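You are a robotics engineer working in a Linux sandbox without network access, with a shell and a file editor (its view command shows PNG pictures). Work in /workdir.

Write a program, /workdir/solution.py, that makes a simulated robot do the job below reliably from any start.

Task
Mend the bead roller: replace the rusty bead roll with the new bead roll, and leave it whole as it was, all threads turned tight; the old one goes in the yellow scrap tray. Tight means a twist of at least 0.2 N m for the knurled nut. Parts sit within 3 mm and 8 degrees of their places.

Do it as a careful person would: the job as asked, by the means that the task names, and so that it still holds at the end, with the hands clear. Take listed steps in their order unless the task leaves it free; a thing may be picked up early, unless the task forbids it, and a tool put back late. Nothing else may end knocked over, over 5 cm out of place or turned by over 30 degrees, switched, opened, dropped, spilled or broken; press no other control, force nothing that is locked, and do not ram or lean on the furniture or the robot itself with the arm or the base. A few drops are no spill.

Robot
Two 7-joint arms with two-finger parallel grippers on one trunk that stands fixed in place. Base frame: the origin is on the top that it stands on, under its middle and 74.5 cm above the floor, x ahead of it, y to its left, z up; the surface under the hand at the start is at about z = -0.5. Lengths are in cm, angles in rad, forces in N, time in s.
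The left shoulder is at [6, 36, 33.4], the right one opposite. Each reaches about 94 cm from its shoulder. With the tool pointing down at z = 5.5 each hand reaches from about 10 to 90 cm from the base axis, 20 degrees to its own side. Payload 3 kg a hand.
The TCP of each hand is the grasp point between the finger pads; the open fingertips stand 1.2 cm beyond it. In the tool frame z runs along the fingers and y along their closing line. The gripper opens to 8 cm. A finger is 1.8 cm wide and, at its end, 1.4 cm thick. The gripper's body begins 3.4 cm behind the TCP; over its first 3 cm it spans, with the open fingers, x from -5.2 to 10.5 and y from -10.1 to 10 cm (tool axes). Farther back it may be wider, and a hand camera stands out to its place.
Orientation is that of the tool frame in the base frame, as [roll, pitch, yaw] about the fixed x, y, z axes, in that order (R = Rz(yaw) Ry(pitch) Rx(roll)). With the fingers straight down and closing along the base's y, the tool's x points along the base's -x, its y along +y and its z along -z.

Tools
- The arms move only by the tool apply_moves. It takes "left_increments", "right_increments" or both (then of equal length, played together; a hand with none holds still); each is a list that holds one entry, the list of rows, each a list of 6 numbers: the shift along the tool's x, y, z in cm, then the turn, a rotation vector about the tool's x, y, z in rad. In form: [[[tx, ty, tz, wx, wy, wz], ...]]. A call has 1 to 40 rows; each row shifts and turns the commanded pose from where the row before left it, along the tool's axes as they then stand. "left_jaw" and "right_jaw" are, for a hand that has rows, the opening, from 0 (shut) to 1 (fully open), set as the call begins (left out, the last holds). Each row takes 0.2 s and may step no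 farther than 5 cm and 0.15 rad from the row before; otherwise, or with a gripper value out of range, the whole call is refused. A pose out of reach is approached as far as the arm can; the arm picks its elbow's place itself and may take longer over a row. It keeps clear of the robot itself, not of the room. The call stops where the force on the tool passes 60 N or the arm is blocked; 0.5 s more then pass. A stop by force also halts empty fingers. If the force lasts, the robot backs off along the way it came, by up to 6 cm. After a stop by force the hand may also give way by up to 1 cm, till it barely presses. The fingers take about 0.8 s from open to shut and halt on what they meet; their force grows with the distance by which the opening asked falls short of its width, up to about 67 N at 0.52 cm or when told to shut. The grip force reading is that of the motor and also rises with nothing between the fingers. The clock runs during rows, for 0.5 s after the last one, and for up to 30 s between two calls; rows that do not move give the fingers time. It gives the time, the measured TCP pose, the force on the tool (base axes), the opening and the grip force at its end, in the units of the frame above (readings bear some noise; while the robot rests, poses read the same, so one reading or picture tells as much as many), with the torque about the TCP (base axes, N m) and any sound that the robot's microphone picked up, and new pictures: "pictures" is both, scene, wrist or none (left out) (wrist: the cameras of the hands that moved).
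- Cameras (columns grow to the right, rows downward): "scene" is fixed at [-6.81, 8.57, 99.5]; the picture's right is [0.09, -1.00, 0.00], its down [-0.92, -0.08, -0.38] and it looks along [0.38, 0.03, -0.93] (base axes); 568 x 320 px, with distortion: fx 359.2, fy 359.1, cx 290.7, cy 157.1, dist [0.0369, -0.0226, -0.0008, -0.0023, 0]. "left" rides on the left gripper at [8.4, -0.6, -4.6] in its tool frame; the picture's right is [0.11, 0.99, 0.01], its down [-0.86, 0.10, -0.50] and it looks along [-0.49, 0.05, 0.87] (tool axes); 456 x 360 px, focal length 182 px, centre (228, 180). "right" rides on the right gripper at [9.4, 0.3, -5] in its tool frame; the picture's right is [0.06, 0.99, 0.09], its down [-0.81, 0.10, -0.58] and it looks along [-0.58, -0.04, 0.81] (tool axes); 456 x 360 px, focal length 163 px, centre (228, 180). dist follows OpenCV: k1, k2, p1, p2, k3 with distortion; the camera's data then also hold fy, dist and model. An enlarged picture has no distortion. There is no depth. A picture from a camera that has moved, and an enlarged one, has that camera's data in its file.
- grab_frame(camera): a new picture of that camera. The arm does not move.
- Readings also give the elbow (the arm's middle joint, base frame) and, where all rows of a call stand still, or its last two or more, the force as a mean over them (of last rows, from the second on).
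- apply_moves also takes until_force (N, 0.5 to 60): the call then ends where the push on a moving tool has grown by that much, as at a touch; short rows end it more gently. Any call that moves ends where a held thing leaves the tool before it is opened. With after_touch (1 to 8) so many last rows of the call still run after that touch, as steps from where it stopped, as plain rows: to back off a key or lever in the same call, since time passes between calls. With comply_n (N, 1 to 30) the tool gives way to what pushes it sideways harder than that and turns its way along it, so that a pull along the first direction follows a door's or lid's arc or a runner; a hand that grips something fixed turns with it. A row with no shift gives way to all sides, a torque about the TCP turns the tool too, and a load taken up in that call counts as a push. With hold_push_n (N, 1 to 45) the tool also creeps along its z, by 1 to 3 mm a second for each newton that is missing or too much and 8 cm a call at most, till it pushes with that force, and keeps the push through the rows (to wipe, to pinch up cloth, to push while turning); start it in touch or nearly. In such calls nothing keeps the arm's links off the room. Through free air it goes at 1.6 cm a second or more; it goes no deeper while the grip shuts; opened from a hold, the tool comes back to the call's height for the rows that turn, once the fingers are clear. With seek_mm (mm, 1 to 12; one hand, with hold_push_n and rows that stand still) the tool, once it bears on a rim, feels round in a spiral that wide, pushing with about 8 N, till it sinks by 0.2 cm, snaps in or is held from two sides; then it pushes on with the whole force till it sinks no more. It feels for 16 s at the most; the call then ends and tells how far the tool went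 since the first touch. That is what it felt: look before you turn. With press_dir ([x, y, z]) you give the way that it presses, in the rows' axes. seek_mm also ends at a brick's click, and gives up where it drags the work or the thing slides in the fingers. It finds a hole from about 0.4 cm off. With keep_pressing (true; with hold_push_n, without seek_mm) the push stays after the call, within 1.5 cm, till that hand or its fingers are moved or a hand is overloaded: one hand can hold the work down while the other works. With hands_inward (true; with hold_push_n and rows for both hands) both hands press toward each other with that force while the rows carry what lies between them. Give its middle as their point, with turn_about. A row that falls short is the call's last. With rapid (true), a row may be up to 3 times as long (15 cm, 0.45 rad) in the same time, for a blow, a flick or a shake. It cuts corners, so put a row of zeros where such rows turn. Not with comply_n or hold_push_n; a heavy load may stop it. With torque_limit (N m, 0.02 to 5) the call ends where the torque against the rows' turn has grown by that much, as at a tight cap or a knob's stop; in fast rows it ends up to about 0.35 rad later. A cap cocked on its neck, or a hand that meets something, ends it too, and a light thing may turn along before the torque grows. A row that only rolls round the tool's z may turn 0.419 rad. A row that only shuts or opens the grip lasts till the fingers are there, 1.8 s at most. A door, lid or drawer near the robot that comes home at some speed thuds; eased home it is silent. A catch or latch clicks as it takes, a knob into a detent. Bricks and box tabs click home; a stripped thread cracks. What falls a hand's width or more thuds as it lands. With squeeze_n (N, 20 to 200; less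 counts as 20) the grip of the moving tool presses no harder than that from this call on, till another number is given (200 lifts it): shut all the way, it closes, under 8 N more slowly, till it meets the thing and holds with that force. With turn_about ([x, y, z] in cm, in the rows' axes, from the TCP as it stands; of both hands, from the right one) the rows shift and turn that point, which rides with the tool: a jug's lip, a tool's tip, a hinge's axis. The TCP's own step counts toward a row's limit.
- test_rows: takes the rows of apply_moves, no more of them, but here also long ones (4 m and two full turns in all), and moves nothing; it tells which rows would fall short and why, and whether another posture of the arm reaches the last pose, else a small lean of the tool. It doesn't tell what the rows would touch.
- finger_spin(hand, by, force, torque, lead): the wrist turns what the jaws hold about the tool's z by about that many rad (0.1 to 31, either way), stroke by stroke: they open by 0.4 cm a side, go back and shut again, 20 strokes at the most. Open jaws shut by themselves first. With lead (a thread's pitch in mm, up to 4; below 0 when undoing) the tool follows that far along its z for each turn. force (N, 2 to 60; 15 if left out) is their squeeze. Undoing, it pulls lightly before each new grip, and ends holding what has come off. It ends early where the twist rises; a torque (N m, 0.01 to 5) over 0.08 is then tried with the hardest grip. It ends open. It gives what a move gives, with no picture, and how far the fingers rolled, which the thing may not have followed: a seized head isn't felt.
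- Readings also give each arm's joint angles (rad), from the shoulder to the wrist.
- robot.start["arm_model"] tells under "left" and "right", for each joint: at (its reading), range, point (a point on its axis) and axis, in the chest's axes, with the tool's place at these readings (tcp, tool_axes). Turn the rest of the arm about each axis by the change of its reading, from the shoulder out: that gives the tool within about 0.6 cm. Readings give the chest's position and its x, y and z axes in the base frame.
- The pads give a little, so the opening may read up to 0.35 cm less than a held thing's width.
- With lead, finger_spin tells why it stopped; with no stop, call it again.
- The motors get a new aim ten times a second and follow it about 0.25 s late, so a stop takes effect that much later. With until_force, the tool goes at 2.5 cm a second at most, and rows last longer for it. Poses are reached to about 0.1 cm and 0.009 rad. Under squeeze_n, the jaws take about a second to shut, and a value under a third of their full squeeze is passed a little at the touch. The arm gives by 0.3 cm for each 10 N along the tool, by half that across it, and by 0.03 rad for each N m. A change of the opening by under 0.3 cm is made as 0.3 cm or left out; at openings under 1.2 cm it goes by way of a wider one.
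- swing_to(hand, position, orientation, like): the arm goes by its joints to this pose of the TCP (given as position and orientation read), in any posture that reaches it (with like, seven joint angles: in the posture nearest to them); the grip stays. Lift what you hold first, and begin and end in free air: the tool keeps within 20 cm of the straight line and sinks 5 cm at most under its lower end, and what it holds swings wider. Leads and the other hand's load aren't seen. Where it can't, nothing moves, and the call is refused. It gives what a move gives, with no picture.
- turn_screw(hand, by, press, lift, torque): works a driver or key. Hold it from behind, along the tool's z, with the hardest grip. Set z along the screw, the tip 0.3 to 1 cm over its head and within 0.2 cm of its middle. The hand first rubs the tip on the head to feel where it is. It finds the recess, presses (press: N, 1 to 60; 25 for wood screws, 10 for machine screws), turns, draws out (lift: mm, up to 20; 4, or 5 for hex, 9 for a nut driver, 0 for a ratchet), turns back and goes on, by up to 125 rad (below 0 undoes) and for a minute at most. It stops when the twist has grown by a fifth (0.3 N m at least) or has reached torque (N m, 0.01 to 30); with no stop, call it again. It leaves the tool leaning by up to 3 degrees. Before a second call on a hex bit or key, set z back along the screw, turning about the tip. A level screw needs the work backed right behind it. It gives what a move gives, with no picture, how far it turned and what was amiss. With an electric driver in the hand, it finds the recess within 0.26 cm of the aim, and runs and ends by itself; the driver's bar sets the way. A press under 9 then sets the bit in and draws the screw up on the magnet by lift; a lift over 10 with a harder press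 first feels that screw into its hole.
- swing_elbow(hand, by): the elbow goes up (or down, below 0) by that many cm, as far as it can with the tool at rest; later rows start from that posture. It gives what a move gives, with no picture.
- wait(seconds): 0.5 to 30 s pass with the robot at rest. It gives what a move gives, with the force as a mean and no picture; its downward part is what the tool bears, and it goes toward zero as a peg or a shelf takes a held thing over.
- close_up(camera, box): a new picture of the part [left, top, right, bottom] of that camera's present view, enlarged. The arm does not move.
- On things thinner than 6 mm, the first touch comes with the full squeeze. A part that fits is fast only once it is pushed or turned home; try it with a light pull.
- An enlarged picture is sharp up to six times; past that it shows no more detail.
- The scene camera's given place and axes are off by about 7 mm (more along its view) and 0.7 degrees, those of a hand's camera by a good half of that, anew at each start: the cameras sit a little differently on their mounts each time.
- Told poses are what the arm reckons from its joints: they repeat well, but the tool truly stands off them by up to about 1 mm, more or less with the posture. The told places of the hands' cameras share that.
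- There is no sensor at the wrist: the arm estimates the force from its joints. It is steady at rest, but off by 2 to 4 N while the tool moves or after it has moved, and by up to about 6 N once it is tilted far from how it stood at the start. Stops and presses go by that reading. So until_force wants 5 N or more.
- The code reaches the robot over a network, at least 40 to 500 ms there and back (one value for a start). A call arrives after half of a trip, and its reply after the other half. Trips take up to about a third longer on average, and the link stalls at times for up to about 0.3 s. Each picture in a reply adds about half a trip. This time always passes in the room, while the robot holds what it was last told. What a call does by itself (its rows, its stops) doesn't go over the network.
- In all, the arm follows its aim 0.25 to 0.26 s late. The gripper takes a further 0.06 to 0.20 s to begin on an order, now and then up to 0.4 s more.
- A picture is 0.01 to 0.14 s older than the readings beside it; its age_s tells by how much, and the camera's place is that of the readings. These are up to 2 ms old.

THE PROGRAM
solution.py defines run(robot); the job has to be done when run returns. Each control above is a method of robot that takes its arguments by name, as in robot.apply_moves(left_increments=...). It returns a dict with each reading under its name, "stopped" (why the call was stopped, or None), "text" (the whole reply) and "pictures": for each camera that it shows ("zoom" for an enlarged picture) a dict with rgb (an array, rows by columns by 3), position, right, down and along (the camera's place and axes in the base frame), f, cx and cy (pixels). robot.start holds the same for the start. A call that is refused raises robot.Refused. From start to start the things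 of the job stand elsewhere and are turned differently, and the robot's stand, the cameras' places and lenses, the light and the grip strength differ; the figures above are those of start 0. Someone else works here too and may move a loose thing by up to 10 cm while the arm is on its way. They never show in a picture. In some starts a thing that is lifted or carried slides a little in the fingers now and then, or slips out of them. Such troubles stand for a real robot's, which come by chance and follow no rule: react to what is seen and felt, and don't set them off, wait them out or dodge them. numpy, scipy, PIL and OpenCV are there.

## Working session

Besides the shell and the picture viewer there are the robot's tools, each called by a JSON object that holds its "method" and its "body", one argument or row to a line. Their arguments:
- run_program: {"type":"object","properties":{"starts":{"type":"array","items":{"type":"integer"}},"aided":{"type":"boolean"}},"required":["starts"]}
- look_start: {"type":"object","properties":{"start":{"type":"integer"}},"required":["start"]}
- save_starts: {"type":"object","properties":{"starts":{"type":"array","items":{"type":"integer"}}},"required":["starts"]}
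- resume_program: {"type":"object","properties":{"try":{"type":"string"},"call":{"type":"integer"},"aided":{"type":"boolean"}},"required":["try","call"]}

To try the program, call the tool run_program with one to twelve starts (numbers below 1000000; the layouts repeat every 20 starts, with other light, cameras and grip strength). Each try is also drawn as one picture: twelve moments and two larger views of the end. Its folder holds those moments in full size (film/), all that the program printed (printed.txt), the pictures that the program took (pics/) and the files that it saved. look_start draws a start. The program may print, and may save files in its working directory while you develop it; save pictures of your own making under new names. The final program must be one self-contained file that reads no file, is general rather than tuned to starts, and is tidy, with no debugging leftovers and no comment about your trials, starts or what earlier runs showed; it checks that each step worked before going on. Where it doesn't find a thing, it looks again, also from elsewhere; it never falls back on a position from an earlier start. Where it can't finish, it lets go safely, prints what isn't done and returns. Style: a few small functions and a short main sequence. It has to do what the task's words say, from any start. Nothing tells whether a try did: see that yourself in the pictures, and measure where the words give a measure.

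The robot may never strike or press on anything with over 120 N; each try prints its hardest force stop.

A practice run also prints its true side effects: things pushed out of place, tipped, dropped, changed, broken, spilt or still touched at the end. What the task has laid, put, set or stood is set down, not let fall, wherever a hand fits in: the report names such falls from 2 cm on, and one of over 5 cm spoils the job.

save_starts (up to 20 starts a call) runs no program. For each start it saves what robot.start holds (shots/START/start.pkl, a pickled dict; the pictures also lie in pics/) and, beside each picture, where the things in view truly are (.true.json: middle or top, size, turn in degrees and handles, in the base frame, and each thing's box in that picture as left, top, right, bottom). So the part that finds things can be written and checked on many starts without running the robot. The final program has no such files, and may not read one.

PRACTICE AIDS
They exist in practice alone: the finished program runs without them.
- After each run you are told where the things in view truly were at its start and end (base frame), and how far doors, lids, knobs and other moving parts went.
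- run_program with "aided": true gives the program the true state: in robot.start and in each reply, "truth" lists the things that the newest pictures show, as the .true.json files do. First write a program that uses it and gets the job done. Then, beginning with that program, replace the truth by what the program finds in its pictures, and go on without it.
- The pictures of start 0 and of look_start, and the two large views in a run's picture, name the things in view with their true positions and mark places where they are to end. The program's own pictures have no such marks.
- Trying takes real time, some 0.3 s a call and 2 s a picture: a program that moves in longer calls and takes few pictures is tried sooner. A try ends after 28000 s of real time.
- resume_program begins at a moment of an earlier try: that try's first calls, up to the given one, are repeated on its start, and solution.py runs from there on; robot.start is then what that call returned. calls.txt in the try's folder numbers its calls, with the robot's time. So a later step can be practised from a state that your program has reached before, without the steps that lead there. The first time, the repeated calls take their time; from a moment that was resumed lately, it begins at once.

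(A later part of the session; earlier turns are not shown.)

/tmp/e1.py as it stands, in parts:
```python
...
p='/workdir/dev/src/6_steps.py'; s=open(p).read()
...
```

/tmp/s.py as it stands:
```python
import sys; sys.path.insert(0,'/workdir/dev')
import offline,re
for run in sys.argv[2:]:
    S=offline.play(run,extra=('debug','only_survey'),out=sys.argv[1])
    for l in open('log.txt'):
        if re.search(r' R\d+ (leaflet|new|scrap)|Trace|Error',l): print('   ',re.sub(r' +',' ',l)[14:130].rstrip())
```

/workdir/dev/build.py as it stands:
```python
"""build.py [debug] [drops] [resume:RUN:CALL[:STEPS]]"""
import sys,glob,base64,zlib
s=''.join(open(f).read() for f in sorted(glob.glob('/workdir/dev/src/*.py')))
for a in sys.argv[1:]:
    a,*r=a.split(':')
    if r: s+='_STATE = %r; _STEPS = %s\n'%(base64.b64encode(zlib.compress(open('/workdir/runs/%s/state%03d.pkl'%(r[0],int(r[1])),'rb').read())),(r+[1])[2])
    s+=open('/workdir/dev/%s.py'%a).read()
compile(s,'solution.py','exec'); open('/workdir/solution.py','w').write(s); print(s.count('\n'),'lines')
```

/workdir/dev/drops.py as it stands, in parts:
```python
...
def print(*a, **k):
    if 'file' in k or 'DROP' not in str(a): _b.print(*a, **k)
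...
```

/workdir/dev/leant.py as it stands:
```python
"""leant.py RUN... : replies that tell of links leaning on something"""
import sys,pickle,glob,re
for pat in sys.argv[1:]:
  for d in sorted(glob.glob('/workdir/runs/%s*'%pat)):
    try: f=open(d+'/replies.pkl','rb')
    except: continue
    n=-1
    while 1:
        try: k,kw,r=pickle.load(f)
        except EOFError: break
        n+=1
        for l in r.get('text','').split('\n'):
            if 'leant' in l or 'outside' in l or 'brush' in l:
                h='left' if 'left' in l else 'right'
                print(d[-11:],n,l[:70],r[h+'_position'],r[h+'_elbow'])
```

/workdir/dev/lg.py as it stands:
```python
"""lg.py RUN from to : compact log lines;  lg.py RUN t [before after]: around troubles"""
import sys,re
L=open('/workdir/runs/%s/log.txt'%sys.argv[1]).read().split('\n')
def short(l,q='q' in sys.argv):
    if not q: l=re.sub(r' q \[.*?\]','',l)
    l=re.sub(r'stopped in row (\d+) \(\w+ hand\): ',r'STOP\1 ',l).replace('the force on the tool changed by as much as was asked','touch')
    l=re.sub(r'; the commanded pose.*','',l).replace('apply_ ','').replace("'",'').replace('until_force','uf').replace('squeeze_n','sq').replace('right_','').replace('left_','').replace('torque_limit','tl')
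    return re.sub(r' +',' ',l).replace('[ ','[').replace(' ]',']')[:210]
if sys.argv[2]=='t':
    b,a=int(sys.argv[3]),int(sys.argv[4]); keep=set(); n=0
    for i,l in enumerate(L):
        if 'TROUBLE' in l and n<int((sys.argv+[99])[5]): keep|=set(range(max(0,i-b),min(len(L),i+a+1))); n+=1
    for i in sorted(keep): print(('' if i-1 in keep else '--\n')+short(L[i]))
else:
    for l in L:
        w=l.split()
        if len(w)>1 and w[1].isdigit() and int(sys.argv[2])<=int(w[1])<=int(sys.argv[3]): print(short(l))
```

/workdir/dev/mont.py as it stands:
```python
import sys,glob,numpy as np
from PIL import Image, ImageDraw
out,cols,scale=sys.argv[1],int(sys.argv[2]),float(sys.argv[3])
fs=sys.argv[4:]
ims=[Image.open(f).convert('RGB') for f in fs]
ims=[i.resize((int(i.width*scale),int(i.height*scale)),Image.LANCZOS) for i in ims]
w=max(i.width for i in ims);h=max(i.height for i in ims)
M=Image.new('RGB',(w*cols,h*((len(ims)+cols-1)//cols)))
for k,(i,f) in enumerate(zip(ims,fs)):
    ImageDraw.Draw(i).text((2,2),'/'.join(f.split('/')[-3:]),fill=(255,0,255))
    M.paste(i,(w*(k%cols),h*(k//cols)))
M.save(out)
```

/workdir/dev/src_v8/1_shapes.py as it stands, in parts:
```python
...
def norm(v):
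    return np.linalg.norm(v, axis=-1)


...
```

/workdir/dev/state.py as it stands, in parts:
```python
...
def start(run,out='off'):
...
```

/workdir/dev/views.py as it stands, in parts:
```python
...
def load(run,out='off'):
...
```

```bash
cd /workdir && P=runs/044_start207/pics && python3 dev/mont.py /tmp/m.png 4 0.9 $P/306_right.png $P/308_right.png $P/316_right.png $P/333_right.png $P/337_right.png $P/339_right.png $P/343_right.png $P/345_right.png; grep -n "TROUBLE\|thud\|leaflet" runs/043_start127/log.txt | cut -c1-150 | head -70; cat runs/043_start127/printed.txt | tail -5
```

```text
9:  10.8  12   R004 leaflet OK 4 4 ERR [ 0.26  0.11 -0.1 ] yaw -0 tilt 0/0 1.0s [0.65 0.7 ] [0.59 0.76] [0.58 0.76]
71: 141.1  63    . apply_ l 2 {'left_jaw': 0.44} [40.08 28.72 21.1 ] F [-1.8  1.7 -1.2] Mz -0.11 w 3.57 q [ 0.16 -0.41  0.05  2.85  0.03  0.7   1.12] 
72: 141.1  63    !! TROUBLE DROP knu
161: 323.9 141    !! TROUBLE DROP knu
193: 388.3 172    . apply_ r 2 {'right_jaw': 0.45} [ 33.47 -11.55  15.67] F [-1.5 -0.1  2.3] Mz 0.08 w 3.6 q [ 0.62 -0.19  0.12  2.83  0.06  0.49 -0.6
194: 388.3 172    !! TROUBLE DROP bri
252: 486.1 221    . apply_ l 2 {'left_jaw': 0.43} [20.42 -1.06 10.95] F [-0.8  1.2 -1.8] Mz -0.12 w 3.39 q [ 0.84  0.05  0.35  2.73 -0.04  0.38 -0.27]
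253: 486.1 221    !! TROUBLE DROP kee
337: 700.9 308    . apply_ r 2 {'right_jaw': 0.43} [ 36.48 -22.72  11.05] F [-1.2  1.3  0.4] Mz 0.09 w 3.39 q [ 0.31 -0.11  0.11  2.93  0.02  0.34 -0.
338: 700.9 308    !! TROUBLE DROP kee
391: 836.2 359   !! TROUBLE DROP rus
450: 962.3 406    !! TROUBLE the new roll slipped out of the fingers
636:1592.8 648    . apply_ l 2 {'left_jaw': 0.43} [28.74  8.45 16.57] F [-2.3  0.5 -1.6] Mz -0.12 w 3.5 q [ 1.2  -0.27 -0.37  2.87 -0.21  0.51 -3.13] 
637:1592.8 648    !! TROUBLE DROP kee
805:1976.8 817    !! TROUBLE DROP bri
807:1977.7 818   . apply_ l 1  [33.68 17.68 24.02] F [-1.5  2.4  0.3] Mz 0.07 w 3.6 q [ 0.48 -0.56  0.11  2.87  0.09  0.82 -0.36]  heard: thud
834:2035.9 848    !! TROUBLE the bridge bar slipped out of the fingers
918:2154.0 916     . apply_ r 3 {'right_jaw': 0.44} [27.87 -3.99 14.51] F [ 0.4 -1.1 -0.8] Mz 0.04 w 3.53 q [ 1.12 -0.1  -0.16  2.76 -0.04  0.48 -2.37
919:2154.0 916     !! TROUBLE DROP knu
1155:2656.3 1192     !! TROUBLE the knurled nut was not where it had been
1172:2691.6 1205    !! TROUBLE DROP knu
Trying again: the new roll slipped out of the fingers.
Trying again: the bridge bar slipped out of the fingers.
Trying again: the knurled nut was not where it had been.
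The bead roller is mended.
clock 2986 calls 1401 pics 680 real 4817 cpu 774
```

View /tmp/m.png

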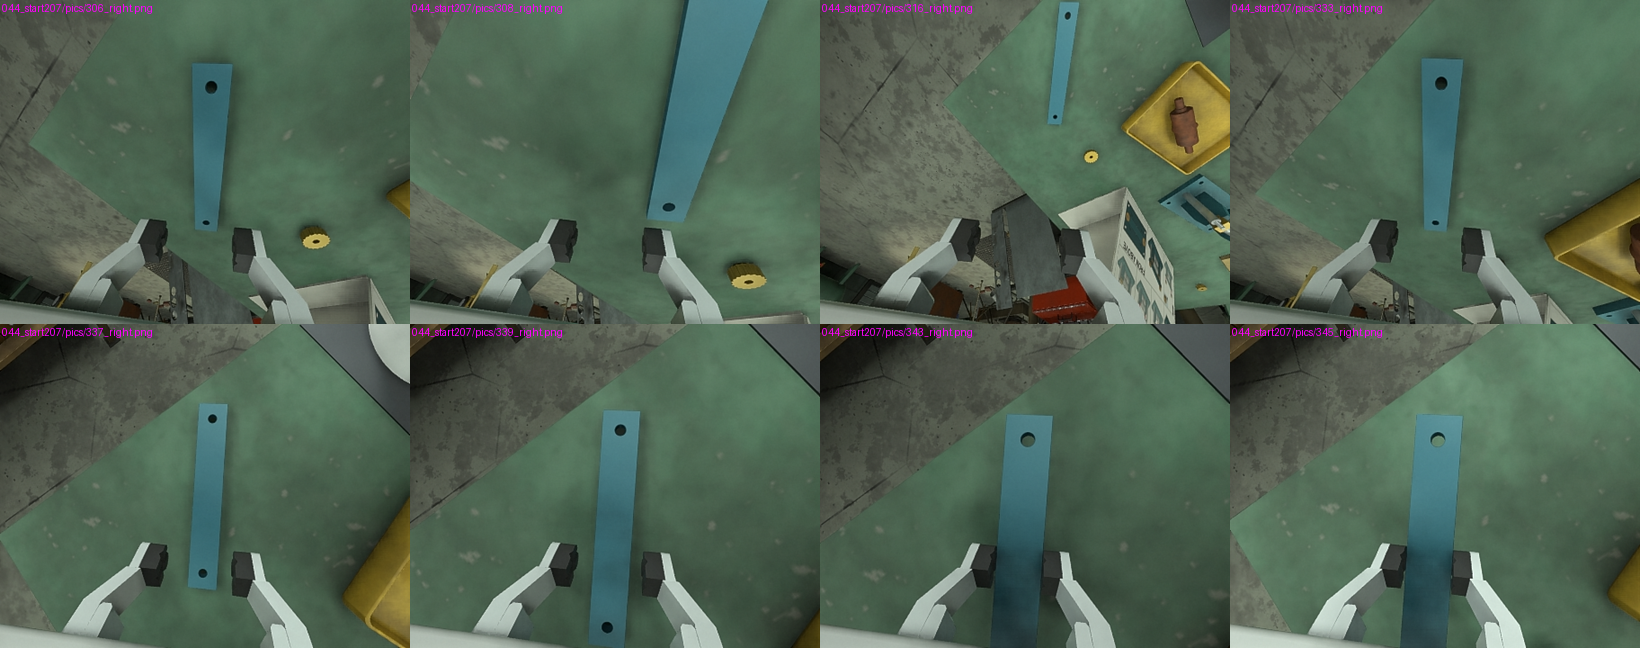

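```bash
cd /workdir && cmp solution.py runs/044_start207/solution.py && echo "clean build in place"; sed -n 330,338p runs/044_start207/calls.txt; cp solution.py /tmp/clean_v8.py; cat > solution.py <<'E'
def run(robot):
    print(robot.start["text"][:900])
E
```

```text
clean build in place
330 631.8 s close_up
331 634.3 s apply_moves
332 636.0 s apply_moves
333 637.2 s apply_moves
334 637.3 s grab_frame
335 637.5 s close_up
336 644.0 s apply_moves
337 644.1 s grab_frame
338 644.4 s close_up
```

{"method": "resume_program", "body": {
  "try": "044_start207",
  "call": 334
}}

```text
start 207: the program ran to its end; ended at 637 s after 0 calls; force stops 0; side effects: br nut1 is still touched; picture: runs/045_start207/film.png
truly, at the start (base frame, cm): bead roller frame middle [26.4, 15.1, 5.2], turned -75.0 degrees; new bead roll middle [25.9, 40.6, 2.8], turned -161.0 degrees; bridge bar middle [26.4, 15.1, 9.3], turned -75.0 degrees; bearing keeper middle [25.1, 19.7, 7.7], turned -75.0 degrees; bearing keeper middle [27.6, 10.5, 7.7], turned -75.0 degrees; knurled nut middle [24.4, 22.4, 10.4], turned 170.0 degrees; knurled nut middle [28.3, 7.8, 10.5], turned 177.0 degrees; rusty bead roll middle [26.4, 15.1, 5.9], turned -75.0 degrees; bead roller leaflet middle [49.1, 11.8, 13.2], turned -96.0 degrees; roll rest middle [25.3, 42.3, 1.6], turned -89.0 degrees
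truly, at the end (base frame, cm): bead roller frame middle [26.0, 9.1, 5.2], turned -74.0 degrees; new bead roll middle [26.0, 9.1, 5.9], turned 106.0 degrees; bridge bar middle [26.0, 9.2, 9.3], turned -75.0 degrees; bearing keeper middle [24.7, 13.7, 7.7], turned -74.0 degrees; bearing keeper middle [27.3, 4.5, 7.7], turned -74.0 degrees; knurled nut middle [38.9, -21.1, 0.6], turned -72.0 degrees; knurled nut middle [39.0, 51.0, 1.8], turned 8.0 degrees; rusty bead roll middle [23.0, -16.3, 2.0], turned -102.0 degrees; yellow scrap tray top [22.4, -16.0, 0.3], turned -74.0 degrees; roll rest middle [25.3, 42.3, 1.6], turned -89.0 degrees; orange t-shirt middle [20.2, 81.1, 4.0], its own corners (two of the hem, then the upper outer ends) [[9.3, 82.3, 0.7], [22.1, 82.1, 0.0], [9.5, 71.8, 1.0], [13.3, 88.7, 0.0]], the middle of its top edge [31.8, 77.8, 0.4], 13% lying open; bead roller leaflet middle [49.1, 11.8, 13.2], turned -96.0 degrees; shop rag middle [55.4, 86.2, 17.0], its own corners [[51.2, 93.3, 16.1], [58.2, 93.6, 16.2], [67.3, 83.5, 18.8], [50.0, 74.6, 16.4]], 53% lying open
taken
```

```bash
cd /workdir && python3 dev/build.py && cmp solution.py /tmp/clean_v8.py && echo restored; python3 dev/mont.py /tmp/m.png 4 0.65 runs/043_start127/film/*.png
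```

```text
1590 lines
restored
```

View /tmp/m.png

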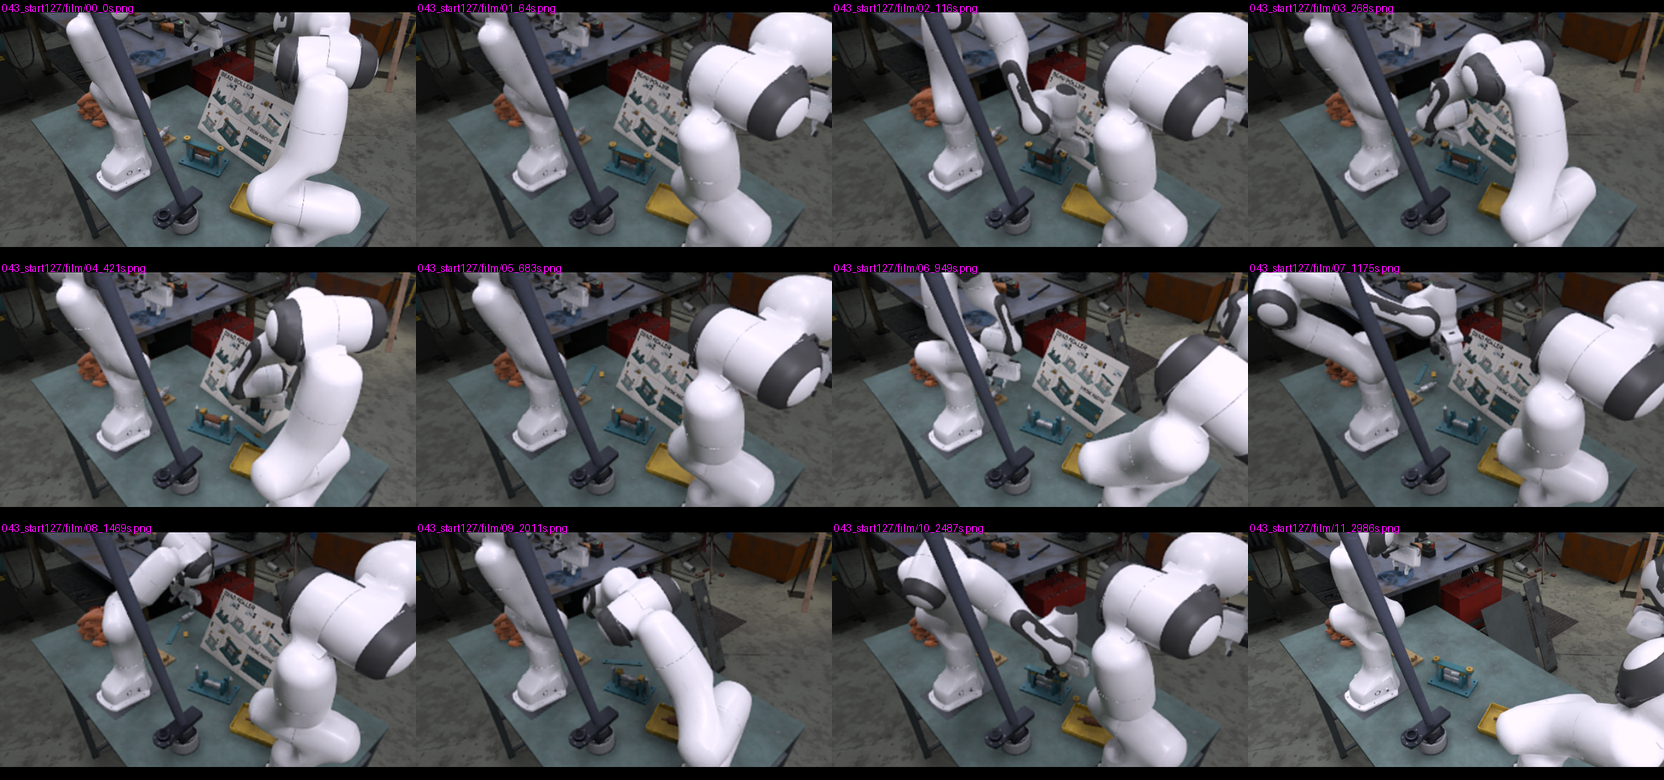

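```bash
cd /workdir && python3 - <<'E'
import glob
calls=[l.split() for l in open('runs/044_start207/calls.txt')]
pc=[c for c in calls if c[3] in('grab_frame','close_up')]
pics=[f.split('/')[-1] for f in sorted(glob.glob('runs/044_start207/pics/*.png')) if '/000_' not in f]
print(len(pc),len(pics))
m={c[0]:p for c,p in zip(pc,pics)}
k=[int(c) for c,p in m.items() if p.startswith('333')][0]
for c in calls[k-4:k+8]: print(*c,m.get(c[0],''))
E
python3 dev/leant.py 043_start127 | cut -c1-220 | head -20; awk '$1>1469 && $1<2011' runs/043_start127/log.txt | grep -i "thud\|stopped\|short" | sed 's/ q \[.*\] / /' | cut -c1-210 | head -30
```

```text
212 212
287 564.9 s grab_frame 329_right.png
288 565.0 s close_up 330_zoom.png
289 574.9 s apply_moves 
290 575.1 s grab_frame 333_right.png
291 576.0 s apply_moves 
292 577.2 s apply_moves 
293 581.4 s apply_moves 
294 581.5 s grab_frame 337_right.png
295 583.9 s apply_moves 
296 584.0 s grab_frame 339_right.png
297 586.4 s apply_moves 
298 587.9 s apply_moves 
1552.7 633     . apply_ l 18 {'until_force': 6} [26.34  7.8   6.4 ] F [-1.   1.2 -3.6] Mz -0.04 w 2.97 stopped in row 13 (left hand): the force on the tool changed by as much as was asked; the commanded pose no
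1592.8 648    . apply_ l 2 {'left_jaw': 0.43} [28.74  8.45 16.57] F [-2.3  0.5 -1.6] Mz -0.12 w 3.5  heard: thud
1678.9 675    . apply_ r 15 {'until_force': 6} [37.84 13.81  3.77] F [-1.4 -1.2  0. ] Mz 0.05 w 0.0 stopped in row 11 (right hand): the force on the tool changed by as much as was asked; the commanded pose now 
1901.5 780     . apply_ r 13 {'until_force': 6} [27.37  4.83  8.9 ] F [-1.5 -0.8  1.1] Mz 0.15 w 2.62 stopped in row 11 (right hand): the force on the tool changed by as much as was asked; the commanded pose no
1949.0 803     . apply_ r 13 {'until_force': 6} [24.83 13.97  9.29] F [-1.5  3.6 -1.8] Mz 0.16 w 2.62 stopped in row 8 (right hand): the force on the tool changed by as much as was asked; the commanded pose now
1977.7 818   . apply_ l 1  [33.68 17.68 24.02] F [-1.5  2.4  0.3] Mz 0.07 w 3.6  heard: thud
```

```bash
cd /workdir && cmp solution.py /tmp/clean_v8.py && echo "clean build in place"; python3 dev/lg.py 043_start127 668 700 q | cut -c1-230; cat > solution.py <<'E'
def run(robot):
    print(robot.start["text"][:900])
E
```

```text
clean build in place
1637.4 668 . r 15 {jaw: 0.62} [34. 12.98 10.14] F [0.4 -1.4 -1.] Mz 0.1 w 5.0 q [0.92 0.42 0.13 2.17 -0.1 0.56 -2.72] 
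1637.4 670 R126 keeper OK 1 90 ERR [0.06 0. 0.02] yaw -0 tilt 180/180 24.6s [0.91 0.99] [0.91 0.99] [0.91 0.99]
1637.4 670 = inspect 1.0
1637.4 670 > turn_over keeper
1637.4 670 > drag_out keeper
1670.4 671 . r 9 {jaw: 0.0} [35.09 12.96 9.59] F [-3.3 -2.7 -0.2] Mz 0.16 w 0.0 q [1.55 0.47 -0.54 2.28 -0.9 0.17 -1.44] 
1670.4 673 m127 keeper OK - sc [0.89 0.99] d [-0.01 -0.03 -0.08] [-0.006, -0.102, -0.008] ERR [-0.05 -0.1 -0.06] yaw -0 tilt 180/175 #1 0.2s
1675.9 674 . r 21 {uf: 9} [37.88 13.66 4.22] F [-1.6 -1.8 -0.5] Mz 0.16 w 0.0 q [1.47 0.66 -0.51 2.16 -0.89 0.08 -1.42] 
1678.9 675 . r 15 {uf: 6} [37.84 13.81 3.77] F [-1.4 -1.2 0.] Mz 0.05 w 0.0 q [1.49 0.68 -0.53 2.15 -0.9 0.07 -1.39] STOP11 touch
1686.6 676 . r 35 {uf: 25} [32.69 22.34 3.76] F [-2.6 -2.1 6.9] Mz 0.11 w 0.0 q [1.48 0.73 -0.34 1.96 -0.78 0.27 -1.42] 
1688.1 677 . r 4 [30.89 21.75 6.99] F [-1. -0.7 -0.9] Mz -0.02 w 0.0 q [1.5 0.62 -0.34 2.04 -0.79 0.31 -1.42] 
1688.1 677 > find keeper
1689.8 678 . r 5 [30.93 21.78 24.07] F [-1.7 -2.7 -1.1] Mz 0.13 w 0.0 q [1.45 0.26 -0.24 2.08 -0.63 0.61 -1.69] 
1696.9 679 . r 14 {jaw: 0.62} [32.43 29.47 30.42] F [-0.4 -1.5 -0.5] Mz 0.16 w 5.0 q [1.38 0.53 -0.25 1.4 0.14 1.22 -0.78] 
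1700.8 681 . r 14 {jaw: 0.62} [30.88 21.72 28.03] F [0.4 -2.3 -1.3] Mz 0.15 w 5.0 q [1.68 0.34 -0.57 1.81 0.2 1.05 1.09] 
1704.6 683 . r 14 {jaw: 0.62} [30.94 21.73 28.08] F [-0.7 -0.9 -0.4] Mz 0.02 w 5.0 q [1.46 0.3 -0.33 1.82 0.12 1.03 -0.87] 
1708.4 685 . r 14 {jaw: 0.62} [30.9 21.81 27.91] F [-0.3 -1.2 -0.8] Mz 0.17 w 5.0 q [1.23 0.29 -0.08 1.82 0.02 1.03 -2.8] 
1708.4 686 > inspect keeper
1712.8 687 . r 15 {jaw: 0.62} [34.7 28.72 12.73] F [-0.3 -0.8 1.4] Mz 0.09 w 5.0 q [1.45 0.77 -0.37 1.52 0.33 0.91 -0.88] 
1717.0 690 . r 14 {jaw: 0.62} [33.05 20.94 18.17] F [-0.6 -3.4 -0.6] Mz 0.14 w 5.0 q [1.87 0.59 -0.82 1.87 0.54 0.92 0.87] 
1721.2 693 . r 14 {jaw: 0.62} [33.02 21.01 10.19] F [-1. -0.8 -0.3] Mz 0.13 w 5.0 q [1.49 0.61 -0.38 1.89 0.33 0.71 -0.99] 
1725.6 696 . r 15 {jaw: 0.62} [33.05 20.94 10.16] F [-0.9 -0.5 -1.3] Mz 0.0 w 5.0 q [1.15 0.56 -0.02 1.91 0.01 0.66 -2.8] 
1725.6 698 R128 keeper OK 1 90 ERR [-5.31 8.43 0.04] yaw -0 tilt 180/180 23.1s [0.86 0.98] [0.86 0.98] [0.86 0.98]
1725.6 698 = inspect 1.0
1725.6 698 > turn_over keeper
1725.6 698 > reach_for keeper right
1759.7 699 . r 31 {jaw: 0.48} [31.28 21.57 9.02] F [-0.3 -1.2 -0.3] Mz 0.19 w 3.88 q [1.88 0.73 -0.71 1.95 0.48 0.6 0.93] 
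```

{"method": "resume_program", "body": {
  "try": "044_start207",
  "call": 291
}}

```text
start 207: the program ran to its end; ended at 576 s after 0 calls; force stops 0; side effects: none; picture: runs/046_start207/film.png
truly, at the start (base frame, cm): bead roller frame middle [26.4, 15.1, 5.2], turned -75.0 degrees; new bead roll middle [25.9, 40.6, 2.8], turned -161.0 degrees; bridge bar middle [26.4, 15.1, 9.3], turned -75.0 degrees; bearing keeper middle [25.1, 19.7, 7.7], turned -75.0 degrees; bearing keeper middle [27.6, 10.5, 7.7], turned -75.0 degrees; knurled nut middle [24.4, 22.4, 10.4], turned 170.0 degrees; knurled nut middle [28.3, 7.8, 10.5], turned 177.0 degrees; rusty bead roll middle [26.4, 15.1, 5.9], turned -75.0 degrees; bead roller leaflet middle [49.1, 11.8, 13.2], turned -96.0 degrees; roll rest middle [25.3, 42.3, 1.6], turned -89.0 degrees
truly, at the end (base frame, cm): bead roller frame middle [26.0, 9.1, 5.2], turned -74.0 degrees; new bead roll middle [26.0, 9.1, 5.9], turned 106.0 degrees; bridge bar middle [33.9, -38.5, 0.3], turned -135.0 degrees; bearing keeper middle [24.7, 13.7, 7.7], turned -74.0 degrees; bearing keeper middle [27.3, 4.5, 7.7], turned -74.0 degrees; knurled nut middle [38.9, 51.1, 0.6], turned 12.0 degrees; rusty bead roll middle [23.0, -16.3, 2.0], turned -102.0 degrees; scrap tray middle [22.4, -16.0, 1.3], turned -74.0 degrees; roll rest middle [25.3, 42.3, 1.6], turned -89.0 degrees; shop rag middle [55.4, 86.2, 17.0], its own corners [[51.2, 93.3, 16.1], [58.2, 93.6, 16.2], [67.3, 83.5, 18.8], [50.0, 74.6, 16.4]], 53% lying open; orange t-shirt middle [20.2, 81.1, 4.0], its own corners (two of the hem, then the upper outer ends) [[9.3, 82.3, 0.7], [22.1, 82.1, 0.0], [9.5, 71.8, 1.0], [13.3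, 88.7, 0.0]], the middle of its top edge [31.8, 77.8, 0.4], 13% lying open
clock: 576.0
left_position: [38.01, 55.8, 35.19]
left_orientation: [3.138, -0.302, 3.14]
left_ft_force: [-0.8, -0.6, -0.6]
left_moment: [0.0, 0.01, -0.02]
left_gripper_width: 4.27
left_grasp_force: 0.1
left_joint angles: [0.15, -0.447, -0.562, 2.363, -0.335, 1.466, -0.248]
left_elbow: [-0.61, 41.39, 64.91]
right_position: [33.93, -38.47, 8.33]
right_orientation: [3.131, 0.002, -2.358]
right_ft_force: [1.2, 1.3, 1.6]
right_moment: [-0.21, 0.1, 0.07]
right_gripper_width: 4.03
right_grasp_force: 0.1
right_joint angles: [0.908, -0.187, -1.253, 3.032, -0.773, 0.246, -0.363]
right_elbow: [10.1, -43.5, 64.89]
right hand out of reach, approached as far as the arm can: row 1 (row 1: the arm would meet the robot's body; short by 1.1 cm and 0.0 rad)
right joints allow a turn about the tool's z of: [2.443, 0.0]
chest position: [-0.0, 0.02, 33.41]
chest axes: [[1.0, 0.0, 0.0], [0.0, 1.0, 0.0], [0.0,
```

```bash
cd /workdir && python3 dev/build.py && cmp solution.py /tmp/clean_v8.py && echo restored
```

```text
1590 lines
restored
```

```bash
cd /workdir && cat > dev/pc.py <<'E'
"""pc.py RUN call.. : file of the first full picture at or after each call"""
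import glob,sys
run='/workdir/runs/'+sys.argv[1]
pc=[int(l.split()[0]) for l in open(run+'/calls.txt') if l.split()[3] in('grab_frame','close_up')]
pics=sorted((f for f in glob.glob(run+'/pics/*.png') if '/000_' not in f),key=lambda f:int(f.split('/')[-1].split('_')[0]))
for a in sys.argv[2:]: print([p for c,p in zip(pc,pics) if c>=int(a) and 'zoom' not in p][0])
E
cat > dev/track.py <<'E'
"""track.py RUN name : changes of a thing's true place"""
import pickle,sys,numpy as np
f=open('/workdir/runs/%s/replies.pkl'%sys.argv[1],'rb'); n=-1; last=None; seen=0
while True:
    try: k,kw,r=pickle.load(f)
    except EOFError: break
    if 'refused' in r: continue
    n+=1
    for t in (r.get('truth') or []) if r.get('pictures') else []:
        if sys.argv[2] in t['name'] and 'centre' in t:
            c=np.array(t['centre'])
            if last is None or np.linalg.norm(c-last)>0.3: print('between calls',seen,n,c,t.get('yaw'),t.get('tilt')); last=c
            seen=n
print('last seen',seen)
E
for s in 127 120 124; do echo == $s; python3 dev/track.py 043_start$s leaflet; done
```

```text
== 127
between calls 0 0 [49.1 11.8 13.2] -96.0 0
between calls 44 66 [50.  11.6 13.2] -99.0 0
last seen 815
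== 120
between calls 0 0 [52.5  5.4 12.8] -91.0 0
between calls 1248 1253 [58.3  5.3 12.8] -92.0 0
last seen 1638
== 124
between calls 0 0 [52.9 17.2 13.2] -90.0 0
between calls 268 273 [54.7 20.4 13.2] -84.0 0
last seen 453
```

```bash
cd /workdir && python3 dev/lg.py 043_start127 812 826 q | cut -c1-200; echo; python3 dev/lg.py 043_start127 43 64 q | cut -c1-200; echo; python3 dev/lg.py 043_start120 1240 1253 q | cut -c1-200; echo;  python3 dev/lg.py 043_start124 262 273 q | cut -c1-200
```

```text
1963.7 812 . l 8 {uf: 9} [42.7 51.74 1.24] F [0. 0. 0.3] Mz 0.07 w 4.09 q [-0.3 0.39 -0.06 2.66 0.17 0.09 0.] 
1965.2 813 . l 1 {sq: 45, jaw: 0.0} [42.69 51.73 1.23] F [-0.5 -0.4 0.9] Mz 0.05 w 2.83 q [-0.3 0.39 -0.06 2.66 0.17 0.09 0.] 
1965.2 813 > lift left bridge bar
1966.8 814 . l 5 {uf: 15} [42.69 51.74 3.19] F [-0.4 0.3 -3.8] Mz -0.05 w 2.83 q [-0.27 0.32 -0.09 2.68 0.15 0.14 0.02] 
1966.8 815 m162 bridge bar OK left sc [0.9 1.] d [-0.01 -0. -0.03] [-0.0, 0.008, 0.005] ERR [-0.02 -0.06 -0.] yaw -0 tilt 0/1 #0 1.8s
1966.8 815 > guide_in left bridge bar
1975.5 816 . l 16 [37.83 23.69 23.77] F [-1.4 1.1 -3.2] Mz 0.04 w 2.83 q [0.32 -0.51 0.05 2.85 0.04 0.8 -0.26] 
1976.8 817 . l 3 {jaw: 0.45} [33.7 17.59 21.33] F [-0.4 2. 0.5] Mz -0.04 w 3.6 q [0.48 -0.48 0.12 2.9 0.09 0.72 -0.36] 
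1976.8 817 !! TROUBLE DROP bri
1976.8 817 > find bridge bar
1977.7 818 . l 1 [33.68 17.68 24.02] F [-1.5 2.4 0.3] Mz 0.07 w 3.6 q [0.48 -0.56 0.11 2.87 0.09 0.82 -0.36] heard: thud
1980.9 819 . l 12 [38.02 56.03 35.03] F [-0.7 0.1 0.1] Mz -0.17 w 3.6 q [-0.14 -0.39 -0.31 2.37 -0.24 1.42 -0.35] 
1986.2 820 . r 19 {jaw: 0.62} [31.07 25.18 27.95] F [-1.9 -0.9 -0.7] Mz 0.07 w 5.0 q [1.66 0.45 -0.56 1.67 0.26 1.1 -0.86] 
1990.8 822 . r 14 {jaw: 0.62} [33.61 17.79 27.84] F [-1.1 -1.9 -1.3] Mz 0.12 w 5.0 q [1.99 0.37 -0.98 1.92 0.36 1.04 0.98] 
1994.6 824 . r 14 {jaw: 0.62} [33.68 17.66 33.04] F [-0.4 -0.9 0.] Mz 0.04 w 5.0 q [1.75 0.22 -0.71 1.85 0.15 1.13 -0.89] 
1998.6 826 . r 15 {jaw: 0.62} [29.67 17.7 27.88] F [-1.1 -2.5 -1.5] Mz 0.03 w 5.0 q [1.64 0.19 -0.51 1.99 0.11 0.98 -2.86] 

 85.2 43 . l 5 {jaw: 0.49} [28.13 1.94 11.45] F [-2.2 1.7 1.8] Mz -0.08 w 3.95 q [1.01 0.04 -0.02 2.71 0.01 0.37 -2.68] 
 85.2 44 m016 bead roller OK - sc [0.86 0.89] d [-0.07 -0.03 -0.01] [0.0, 0.0, 0.002] ERR [0.02 -0.12 -0.12] yaw 0 tilt 0/0 #0 0.1s
 88.7 45 . l 10 {sq: 30, jaw: 0.0} [27.95 1.93 11.51] F [-5.8 2.2 -0.5] Mz -0.14 w 2.66 q [1.07 0.04 -0.07 2.71 -0. 0.39 1.11] 
 92.4 46 . l 12 {jaw: 0.49} [28.15 1.86 11.54] F [0.1 2.6 0.] Mz -0.06 w 3.95 q [0.83 0.04 0.16 2.71 -0.03 0.38 -2.66] 
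 95.7 47 . l 10 {sq: 30, jaw: 0.0} [27.89 1.95 11.6] F [-6.6 0.1 0.] Mz -0.03 w 2.66 q [0.9 0.04 0.09 2.71 -0.01 0.39 1.1] 
 99.2 48 . l 11 {jaw: 0.49} [28.21 1.91 11.61] F [-0.8 2.8 0.3] Mz -0.11 w 3.95 q [0.7 0.04 0.29 2.71 -0.03 0.38 -2.66] 
 102.5 49 . l 10 {sq: 30, jaw: 0.0} [27.92 1.93 11.7] F [-9. 0.9 -1.] Mz 0.0 w 2.66 q [0.79 0.04 0.2 2.71 -0.02 0.4 1.11] 
 106.2 50 . l 12 {jaw: 0.49} [28.12 1.87 11.77] F [-0.6 1.9 -1.6] Mz -0.06 w 3.95 q [0.61 0.04 0.38 2.71 -0.04 0.39 -2.66] 
 109.5 51 . l 10 {sq: 30, jaw: 0.0} [27.97 1.95 11.84] F [-8.6 3.2 0.9] Mz -0.06 w 2.66 q [0.71 0.03 0.28 2.71 -0.03 0.4 1.12] 
 113.0 52 . l 11 {jaw: 0.49} [28.15 1.89 11.81] F [-2.7 1.1 -0.4] Mz -0.09 w 3.95 q [0.55 0.04 0.44 2.71 -0.05 0.39 -2.65] 
 116.3 53 . l 10 {sq: 30, jaw: 0.0} [27.95 1.96 11.88] F [-5.1 2.5 -1.5] Mz -0.18 w 2.66 q [0.65 0.03 0.34 2.71 -0.03 0.4 1.12] 
 120.0 54 . l 12 {jaw: 0.49} [28.2 1.89 11.94] F [1.1 1.4 -0.2] Mz 0.04 w 3.95 q [0.5 0.04 0.48 2.71 -0.05 0.4 -2.64] 
 123.1 55 . l 10 {sq: 30, jaw: 0.0} [27.93 1.95 11.99] F [-6.2 3.6 2.2] Mz -0.05 w 2.66 q [0.61 0.03 0.38 2.71 -0.03 0.41 1.13] 
 123.1 55 > holds_fast left
 124.0 56 . l 1 [27.93 1.95 11.99] F [-4.3 1.4 -6.3] Mz -0.03 w 2.66 q [0.61 0.03 0.38 2.71 -0.03 0.41 1.13] 
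 124.9 57 . l 1 [27.93 1.95 11.99] F [-6.2 3.8 2.1] Mz -0.05 w 2.66 q [0.61 0.03 0.38 2.71 -0.03 0.41 1.13] 
 124.9 57 = holds_fast 1.0
 128.6 58 . l 12 {jaw: 0.49} [28.2 1.93 11.96] F [-1.3 0.5 1.5] Mz -0.05 w 3.95 q [0.48 0.03 0.5 2.71 -0.05 0.4 -2.65] 
 131.9 59 . l 10 {sq: 30, jaw: 0.0} [27.99 1.95 12.14] F [-3.9 1.7 1.] Mz 0.02 w 2.66 q [0.58 0.02 0.41 2.71 -0.03 0.41 1.12] 
 131.9 59 > holds_fast left
 132.8 60 . l 1 [28.15 1.93 12.46] F [1. 2.3 -0.6] Mz -0.17 w 2.66 q [0.58 0.01 0.41 2.71 -0.03 0.41 1.11] 
 132.8 60 = holds_fast 0.0
 132.8 60 > lift left knurled nut
 134.1 61 . l 3 {uf: 15} [28.17 1.95 13.66] F [-1.6 2.3 -0.6] Mz -0.17 w 2.66 q [0.58 -0.03 0.42 2.71 0.01 0.45 1.08] 
 134.1 61 > lay_aside knurled nut
 134.1 61 > put_on_mat left
 139.6 62 . l 8 [38.46 21.72 20.45] F [-1. 2.5 -1.9] Mz -0.17 w 2.66 q [0.3 -0.38 0.13 2.84 0.07 0.68 1.09] 
 141.1 63 . l 2 {jaw: 0.44} [40.08 28.72 21.1] F [-1.8 1.7 -1.2] Mz -0.11 w 3.57 q [0.16 -0.41 0.05 2.85 0.03 0.7 1.12] heard: thud
 141.1 63 !! TROUBLE DROP knu
 141.1 63 > find knurled nut
 142.0 64 . l 1 [40.07 28.7 24.02] F [-0.4 1.9 0.4] Mz 0.01 w 3.57 q [0.16 -0.49 0.05 2.82 0.04 0.81 1.11] 

2800.6 1240 m222 keeper OK bead sc [0.96 0.89] d [-0.02 0.01 -0.07] [-0.0, 0.001, -0.002] ERR [0.07 -0.06 -0.13] yaw -0 tilt 0/0 #0 0.1s
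2800.6 1240 grip 0.1 right [45.96 -33.6 0.91] in part [0. 0. 1.4] lean 0.00 twist -1.03 strain 0.00 clear 0.18 0.0s
2800.6 1240 > fit bridge bar
2800.6 1240 grip 0.2 right [45.96 -33.6 0.91] in part [0. 0. 1.4] lean 0.00 twist -1.03 strain 0.00 clear 0.18 0.0s
2800.6 1240 grip 0.2 right [45.96 -33.6 0.91] in part [0. 0. 1.4] lean 0.00 twist -1.03 strain 0.00 clear 0.18 0.0s
2800.6 1240 > reach_for bridge bar right
2805.5 1241 . r 13 {jaw: 0.52} [45.97 -33.6 7.83] F [2.6 0.3 2.7] Mz 0.17 w 4.25 q [0.6 0.18 -0.48 2.71 0.31 0.28 0.02] 
2805.5 1242 m223 bridge bar OK - sc [0.98 1.] d [-0.01 0.01 -0.03] [-0.0, -0.006, -0.009] ERR [-0.05 -0.08 -0.02] yaw -0 tilt 0/0 #0 0.1s
2808.5 1243 . r 4 {uf: 9} [45.96 -33.55 3.83] F [2. 0.4 1.4] Mz 0.18 w 4.25 q [0.47 0.32 -0.29 2.67 0.52 0.19 -0.12] 
2808.5 1244 m224 bridge bar OK - sc [0.99 1.] d [0.01 0.02 -0.01] [0.0, -0.0, -0.0] ERR [-0.05 -0.07 -0.03] yaw -0 tilt 0/0 #0 0.1s
2811.6 1245 . r 8 {uf: 9} [45.93 -33.6 0.9] F [0.6 -0.1 3.9] Mz 0.15 w 4.25 q [0.34 0.42 -0.14 2.63 0.62 0.1 -0.21] 
2813.0 1246 . r 1 {sq: 45, jaw: 0.0} [45.92 -33.59 0.9] F [0.6 -0.2 4.] Mz 0.19 w 2.92 q [0.34 0.42 -0.14 2.63 0.62 0.1 -0.21] 
2813.0 1246 > lift right bridge bar
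2814.8 1247 . r 5 {uf: 15} [45.89 -33.58 2.89] F [2.1 0.4 -3.4] Mz -0.21 w 2.92 q [0.42 0.35 -0.23 2.66 0.56 0.15 -0.16] 
2814.8 1248 m225 bridge bar OK right sc [0.9 1.] d [-0.01 -0. 0.] [-0.0, 0.009, 0.001] ERR [-0.04 -0.06 -0.02] yaw -0 tilt 0/0 #0 1.8s
2814.8 1248 > guide_in right bridge bar
2821.6 1249 . r 13 [28.67 5.88 16.86] F [1.8 -0.4 -1.6] Mz -0.01 w 2.92 q [1.14 0.06 -0.06 2.48 0. 0.59 0.2] 
2823.0 1250 . r 3 {jaw: 0.47} [28.69 9.9 15.27] F [2.5 0.6 0.3] Mz 0.21 w 3.74 q [1.24 0.18 -0.13 2.37 0.04 0.59 0.12] 
2823.0 1250 !! TROUBLE DROP bri
2823.0 1250 > find bridge bar
2825.2 1251 . r 3 [28.66 9.92 23.98] F [2.4 1. -0.1] Mz 0.13 w 3.74 q [1.23 0.01 -0.12 2.31 0.01 0.81 0.14] 
2827.5 1252 . r 7 {jaw: 0.62} [30.59 17.71 28.02] F [1.3 0.3 1.1] Mz 0.22 w 5.04 q [1.18 0.18 -0.04 1.98 0.01 0.98 -0.7] 

 506.9 263 . r 14 {jaw: 0.62} [57.98 -19.09 10.27] F [-1. -0.3 1.5] Mz -0.08 w 4.97 q [0.79 0.42 -0.46 2.22 0.34 0.57 -1.03] 
 510.8 266 . r 14 {jaw: 0.62} [57.94 -19. 10.27] F [0.3 1.1 1.4] Mz -0.08 w 4.97 q [0.43 0.38 -0.11 2.23 0.07 0.54 -2.84] 
 510.8 268 R043 keeper OK 1 90 ERR [-0.02 -0.01 -0.06] yaw 31 tilt 90/91 29.5s [0.88 0.98] [0.88 0.98] [0.87 0.98]
 510.8 268 = inspect 1.0
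 510.8 268 > turn_over keeper
 510.8 268 > reach_for keeper right
 547.0 269 . r 26 {jaw: 0.49} [62.81 -17.55 7.09] F [0.4 0.6 0.6] Mz 0.1 w 3.86 q [0.66 1.16 -0.62 1.06 0.48 1.87 -0.2] 
 549.2 270 . r 7 [62.97 -17.66 33.91] F [0. -0.7 0.3] Mz -0.02 w 3.86 q [0.53 0.98 -0.62 0.64 0.41 2.41 -0.13] 
 551.1 271 . swing_ r 0 [62.94 -17.65 34.04] F [-0.2 0.5 0.1] Mz 0.07 w 3.86 q [0.29 0.9 0.02 0.66 0.02 2.36 0.06] 
 553.6 272 . r 7 {jaw: 0.49} [62.84 -17.45 6.94] F [1.2 -0.5 1.] Mz -0.03 w 3.86 q [0.29 1.07 0.02 1.07 0.01 1.8 0.04] 
```

```bash
cd /workdir && cat dev/state.py; cat dev/resume.py; grep -h "R004\|R00. leaflet" runs/043_start1*/log.txt | cut -c1-140
```

```text
"""scene after the survey of a run, with a kinematic robot; helpers to pose parts by hand"""
import sys; sys.path.insert(0,'/workdir/dev')
import dry, numpy as np, time
def start(run,out='off'):
    S,scene,parts,kin=dry.setup(run,out)
    def pick(scene,part,cost,arm,grip):
        h=part.pose@grip; print(' pick %.1f'%cost,arm.name,'pitch %.2f'%np.arcsin(h[2,0]),'yaw %.0f'%np.degrees(S.heading(h)),'clear %.2f'%scene.clearance(S.apply(h,S.hand_points(part.width+S.SLACK)),[part]),'strain %.1f'%arm.strain(h),end='')
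        return pick0(scene,part,cost,arm,grip)
    pick0=S.pick_up; S.pick_up=pick
    def go(part,xy,turn,yaw=0,z=None):
        part.put(S.level((*xy,scene.height if z is None else z),yaw)@part.resting(S.pose(turn=turn))); t=time.process_time(); print(part.name,xy,np.round(turn,1),end='')
        try: S.turn_over(scene,part); print(' -> tilt %.0f'%np.degrees(S.tilt(part.pose)),'gap %.2f'%(S.apply(part.pose,part.points)[:,2].min()-scene.height),S.place(part.pose)[:2].round(),'%.0fs'%(time.process_time()-t))
        except S.Trouble as e: print(' ',e)
        part.put(None)
    lower=S.lower.__closure__[0].cell_contents; S.lower=lambda arm,hand,beyond=0: lower(arm,hand,min(0,beyond))
    return S,scene,parts,go

# practice: go on from a saved state
import base64 as _b64, zlib as _z
_ST = _pickle.loads(_z.decompress(_b64.b64decode(_STATE)))
def survey(scene):
    for t, (pts, *_) in zip(scene.things[:4], _ST['things']): t.reshape(pts)
    parts = nuts, bar, keepers, old, new = make_parts(scene.frame.span / 20)
    scene.things += [*nuts, bar, *keepers, old, new]; who = {a.name: a for a in scene.arms}; who['frame'] = scene.frame
    for t, (_, local, c, seen) in zip(scene.things, _ST['things']):
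        t.local, t.carrier, t.last_seen = local, who.get(c), seen
        if isinstance(t.carrier, Arm): t.carrier.load = t
    scene.height, scene.home, scene.room, scene.table, scene.at_work = _ST['height'], _ST['home'], _ST['room'].astype(float), Solid(_ST['table']), who[_ST['at_work']]
    for a, (m, told, hues) in zip(scene.arms, _ST['arms']): a.mount, a.told_mounts, a.mat_hues = m, [told] * 30, list(hues)
    return parts
_attempt_r = attempt
def attempt(step, scene, *parts):
    if step is withdraw or _ST['left'] - _STEPS < len(_D['steps']) <= _ST['left']: return _attempt_r(step, scene, *parts)
_run_r = run
def run(robot):
    pics = {c: robot.grab_frame(camera=c)['pictures'][c] for c in ('left', 'right')}
    robot.start.update(robot.wait(seconds=0.5)); robot.start['pictures'] = pics
    robot.start.setdefault('chest position', [0, 0, 33.4]); robot.start.setdefault('arm_model', {'left': {'point': [[6, 36, 0]]}, 'right': {'point': [[6, -36, 0]]}})
    _run_r(robot)
  10.8  13   R004 leaflet OK 4 4 ERR [0.22 0.03 0.23] yaw 0 tilt 0/0 0.8s [0.78 0.76] [0.74 0.77] [0.66 0.79]
  18.1  14   R004 leaflet OK 4 4 ERR [0.56 0.05 0.07] yaw 0 tilt 0/0 0.7s [0.8  0.85] [0.79 0.85] [0.63 0.86]
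  14.4  14   R004 leaflet OK 4 4 ERR [0.48 0.12 0.09] yaw -0 tilt 0/0 0.6s [0.83 0.97] [0.82 0.96] [0.82 0.96]
  14.6  13   R004 leaflet OK 4 4 ERR [0.18 0.02 0.17] yaw 0 tilt 0/0 0.8s [0.72 0.77] [0.73 0.76] [0.72 0.76]
  12.6  13   R004 leaflet OK 4 4 ERR [ 0.28 -0.    0.15] yaw -0 tilt 0/0 0.9s [0.75 0.81] [0.57 0.96] [0.54 0.78]
  16.9  14   R004 leaflet OK 4 4 ERR [ 0.15  0.03 -0.1 ] yaw -0 tilt 0/0 0.8s [0.75 0.69] [0.62 0.73] [0.61 0.73]
  14.9  13   R004 leaflet OK 4 4 ERR [ 0.12 -0.06  0.1 ] yaw 0 tilt 0/0 0.7s [0.8 0.8] [0.78 0.78] [0.64 0.83]
  11.1  13   R004 leaflet OK 4 4 ERR [0.32 0.07 0.14] yaw -1 tilt 0/0 0.9s [0.69 0.78] [0.69 0.78] [0.67 0.82]
  10.5  13   R004 leaflet OK 4 4 ERR [0.43 0.08 0.07] yaw -0 tilt 0/0 0.8s [0.84 0.88] [0.83 0.88] [0.63 0.82]
   9.6  14   R004 leaflet OK 4 4 ERR [-0.03  0.01  0.06] yaw 0 tilt 0/0 0.7s [0.7  0.87] [0.72 0.8 ] [0.67 0.85]
  10.8  12   R004 leaflet OK 4 4 ERR [ 0.26  0.11 -0.1 ] yaw -0 tilt 0/0 1.0s [0.65 0.7 ] [0.59 0.76] [0.58 0.76]
  14.8  13   R004 leaflet OK 4 4 ERR [0.32 0.06 0.19] yaw -0 tilt 0/0 0.8s [0.79 0.75] [0.76 0.77] [0.54 0.76]
```

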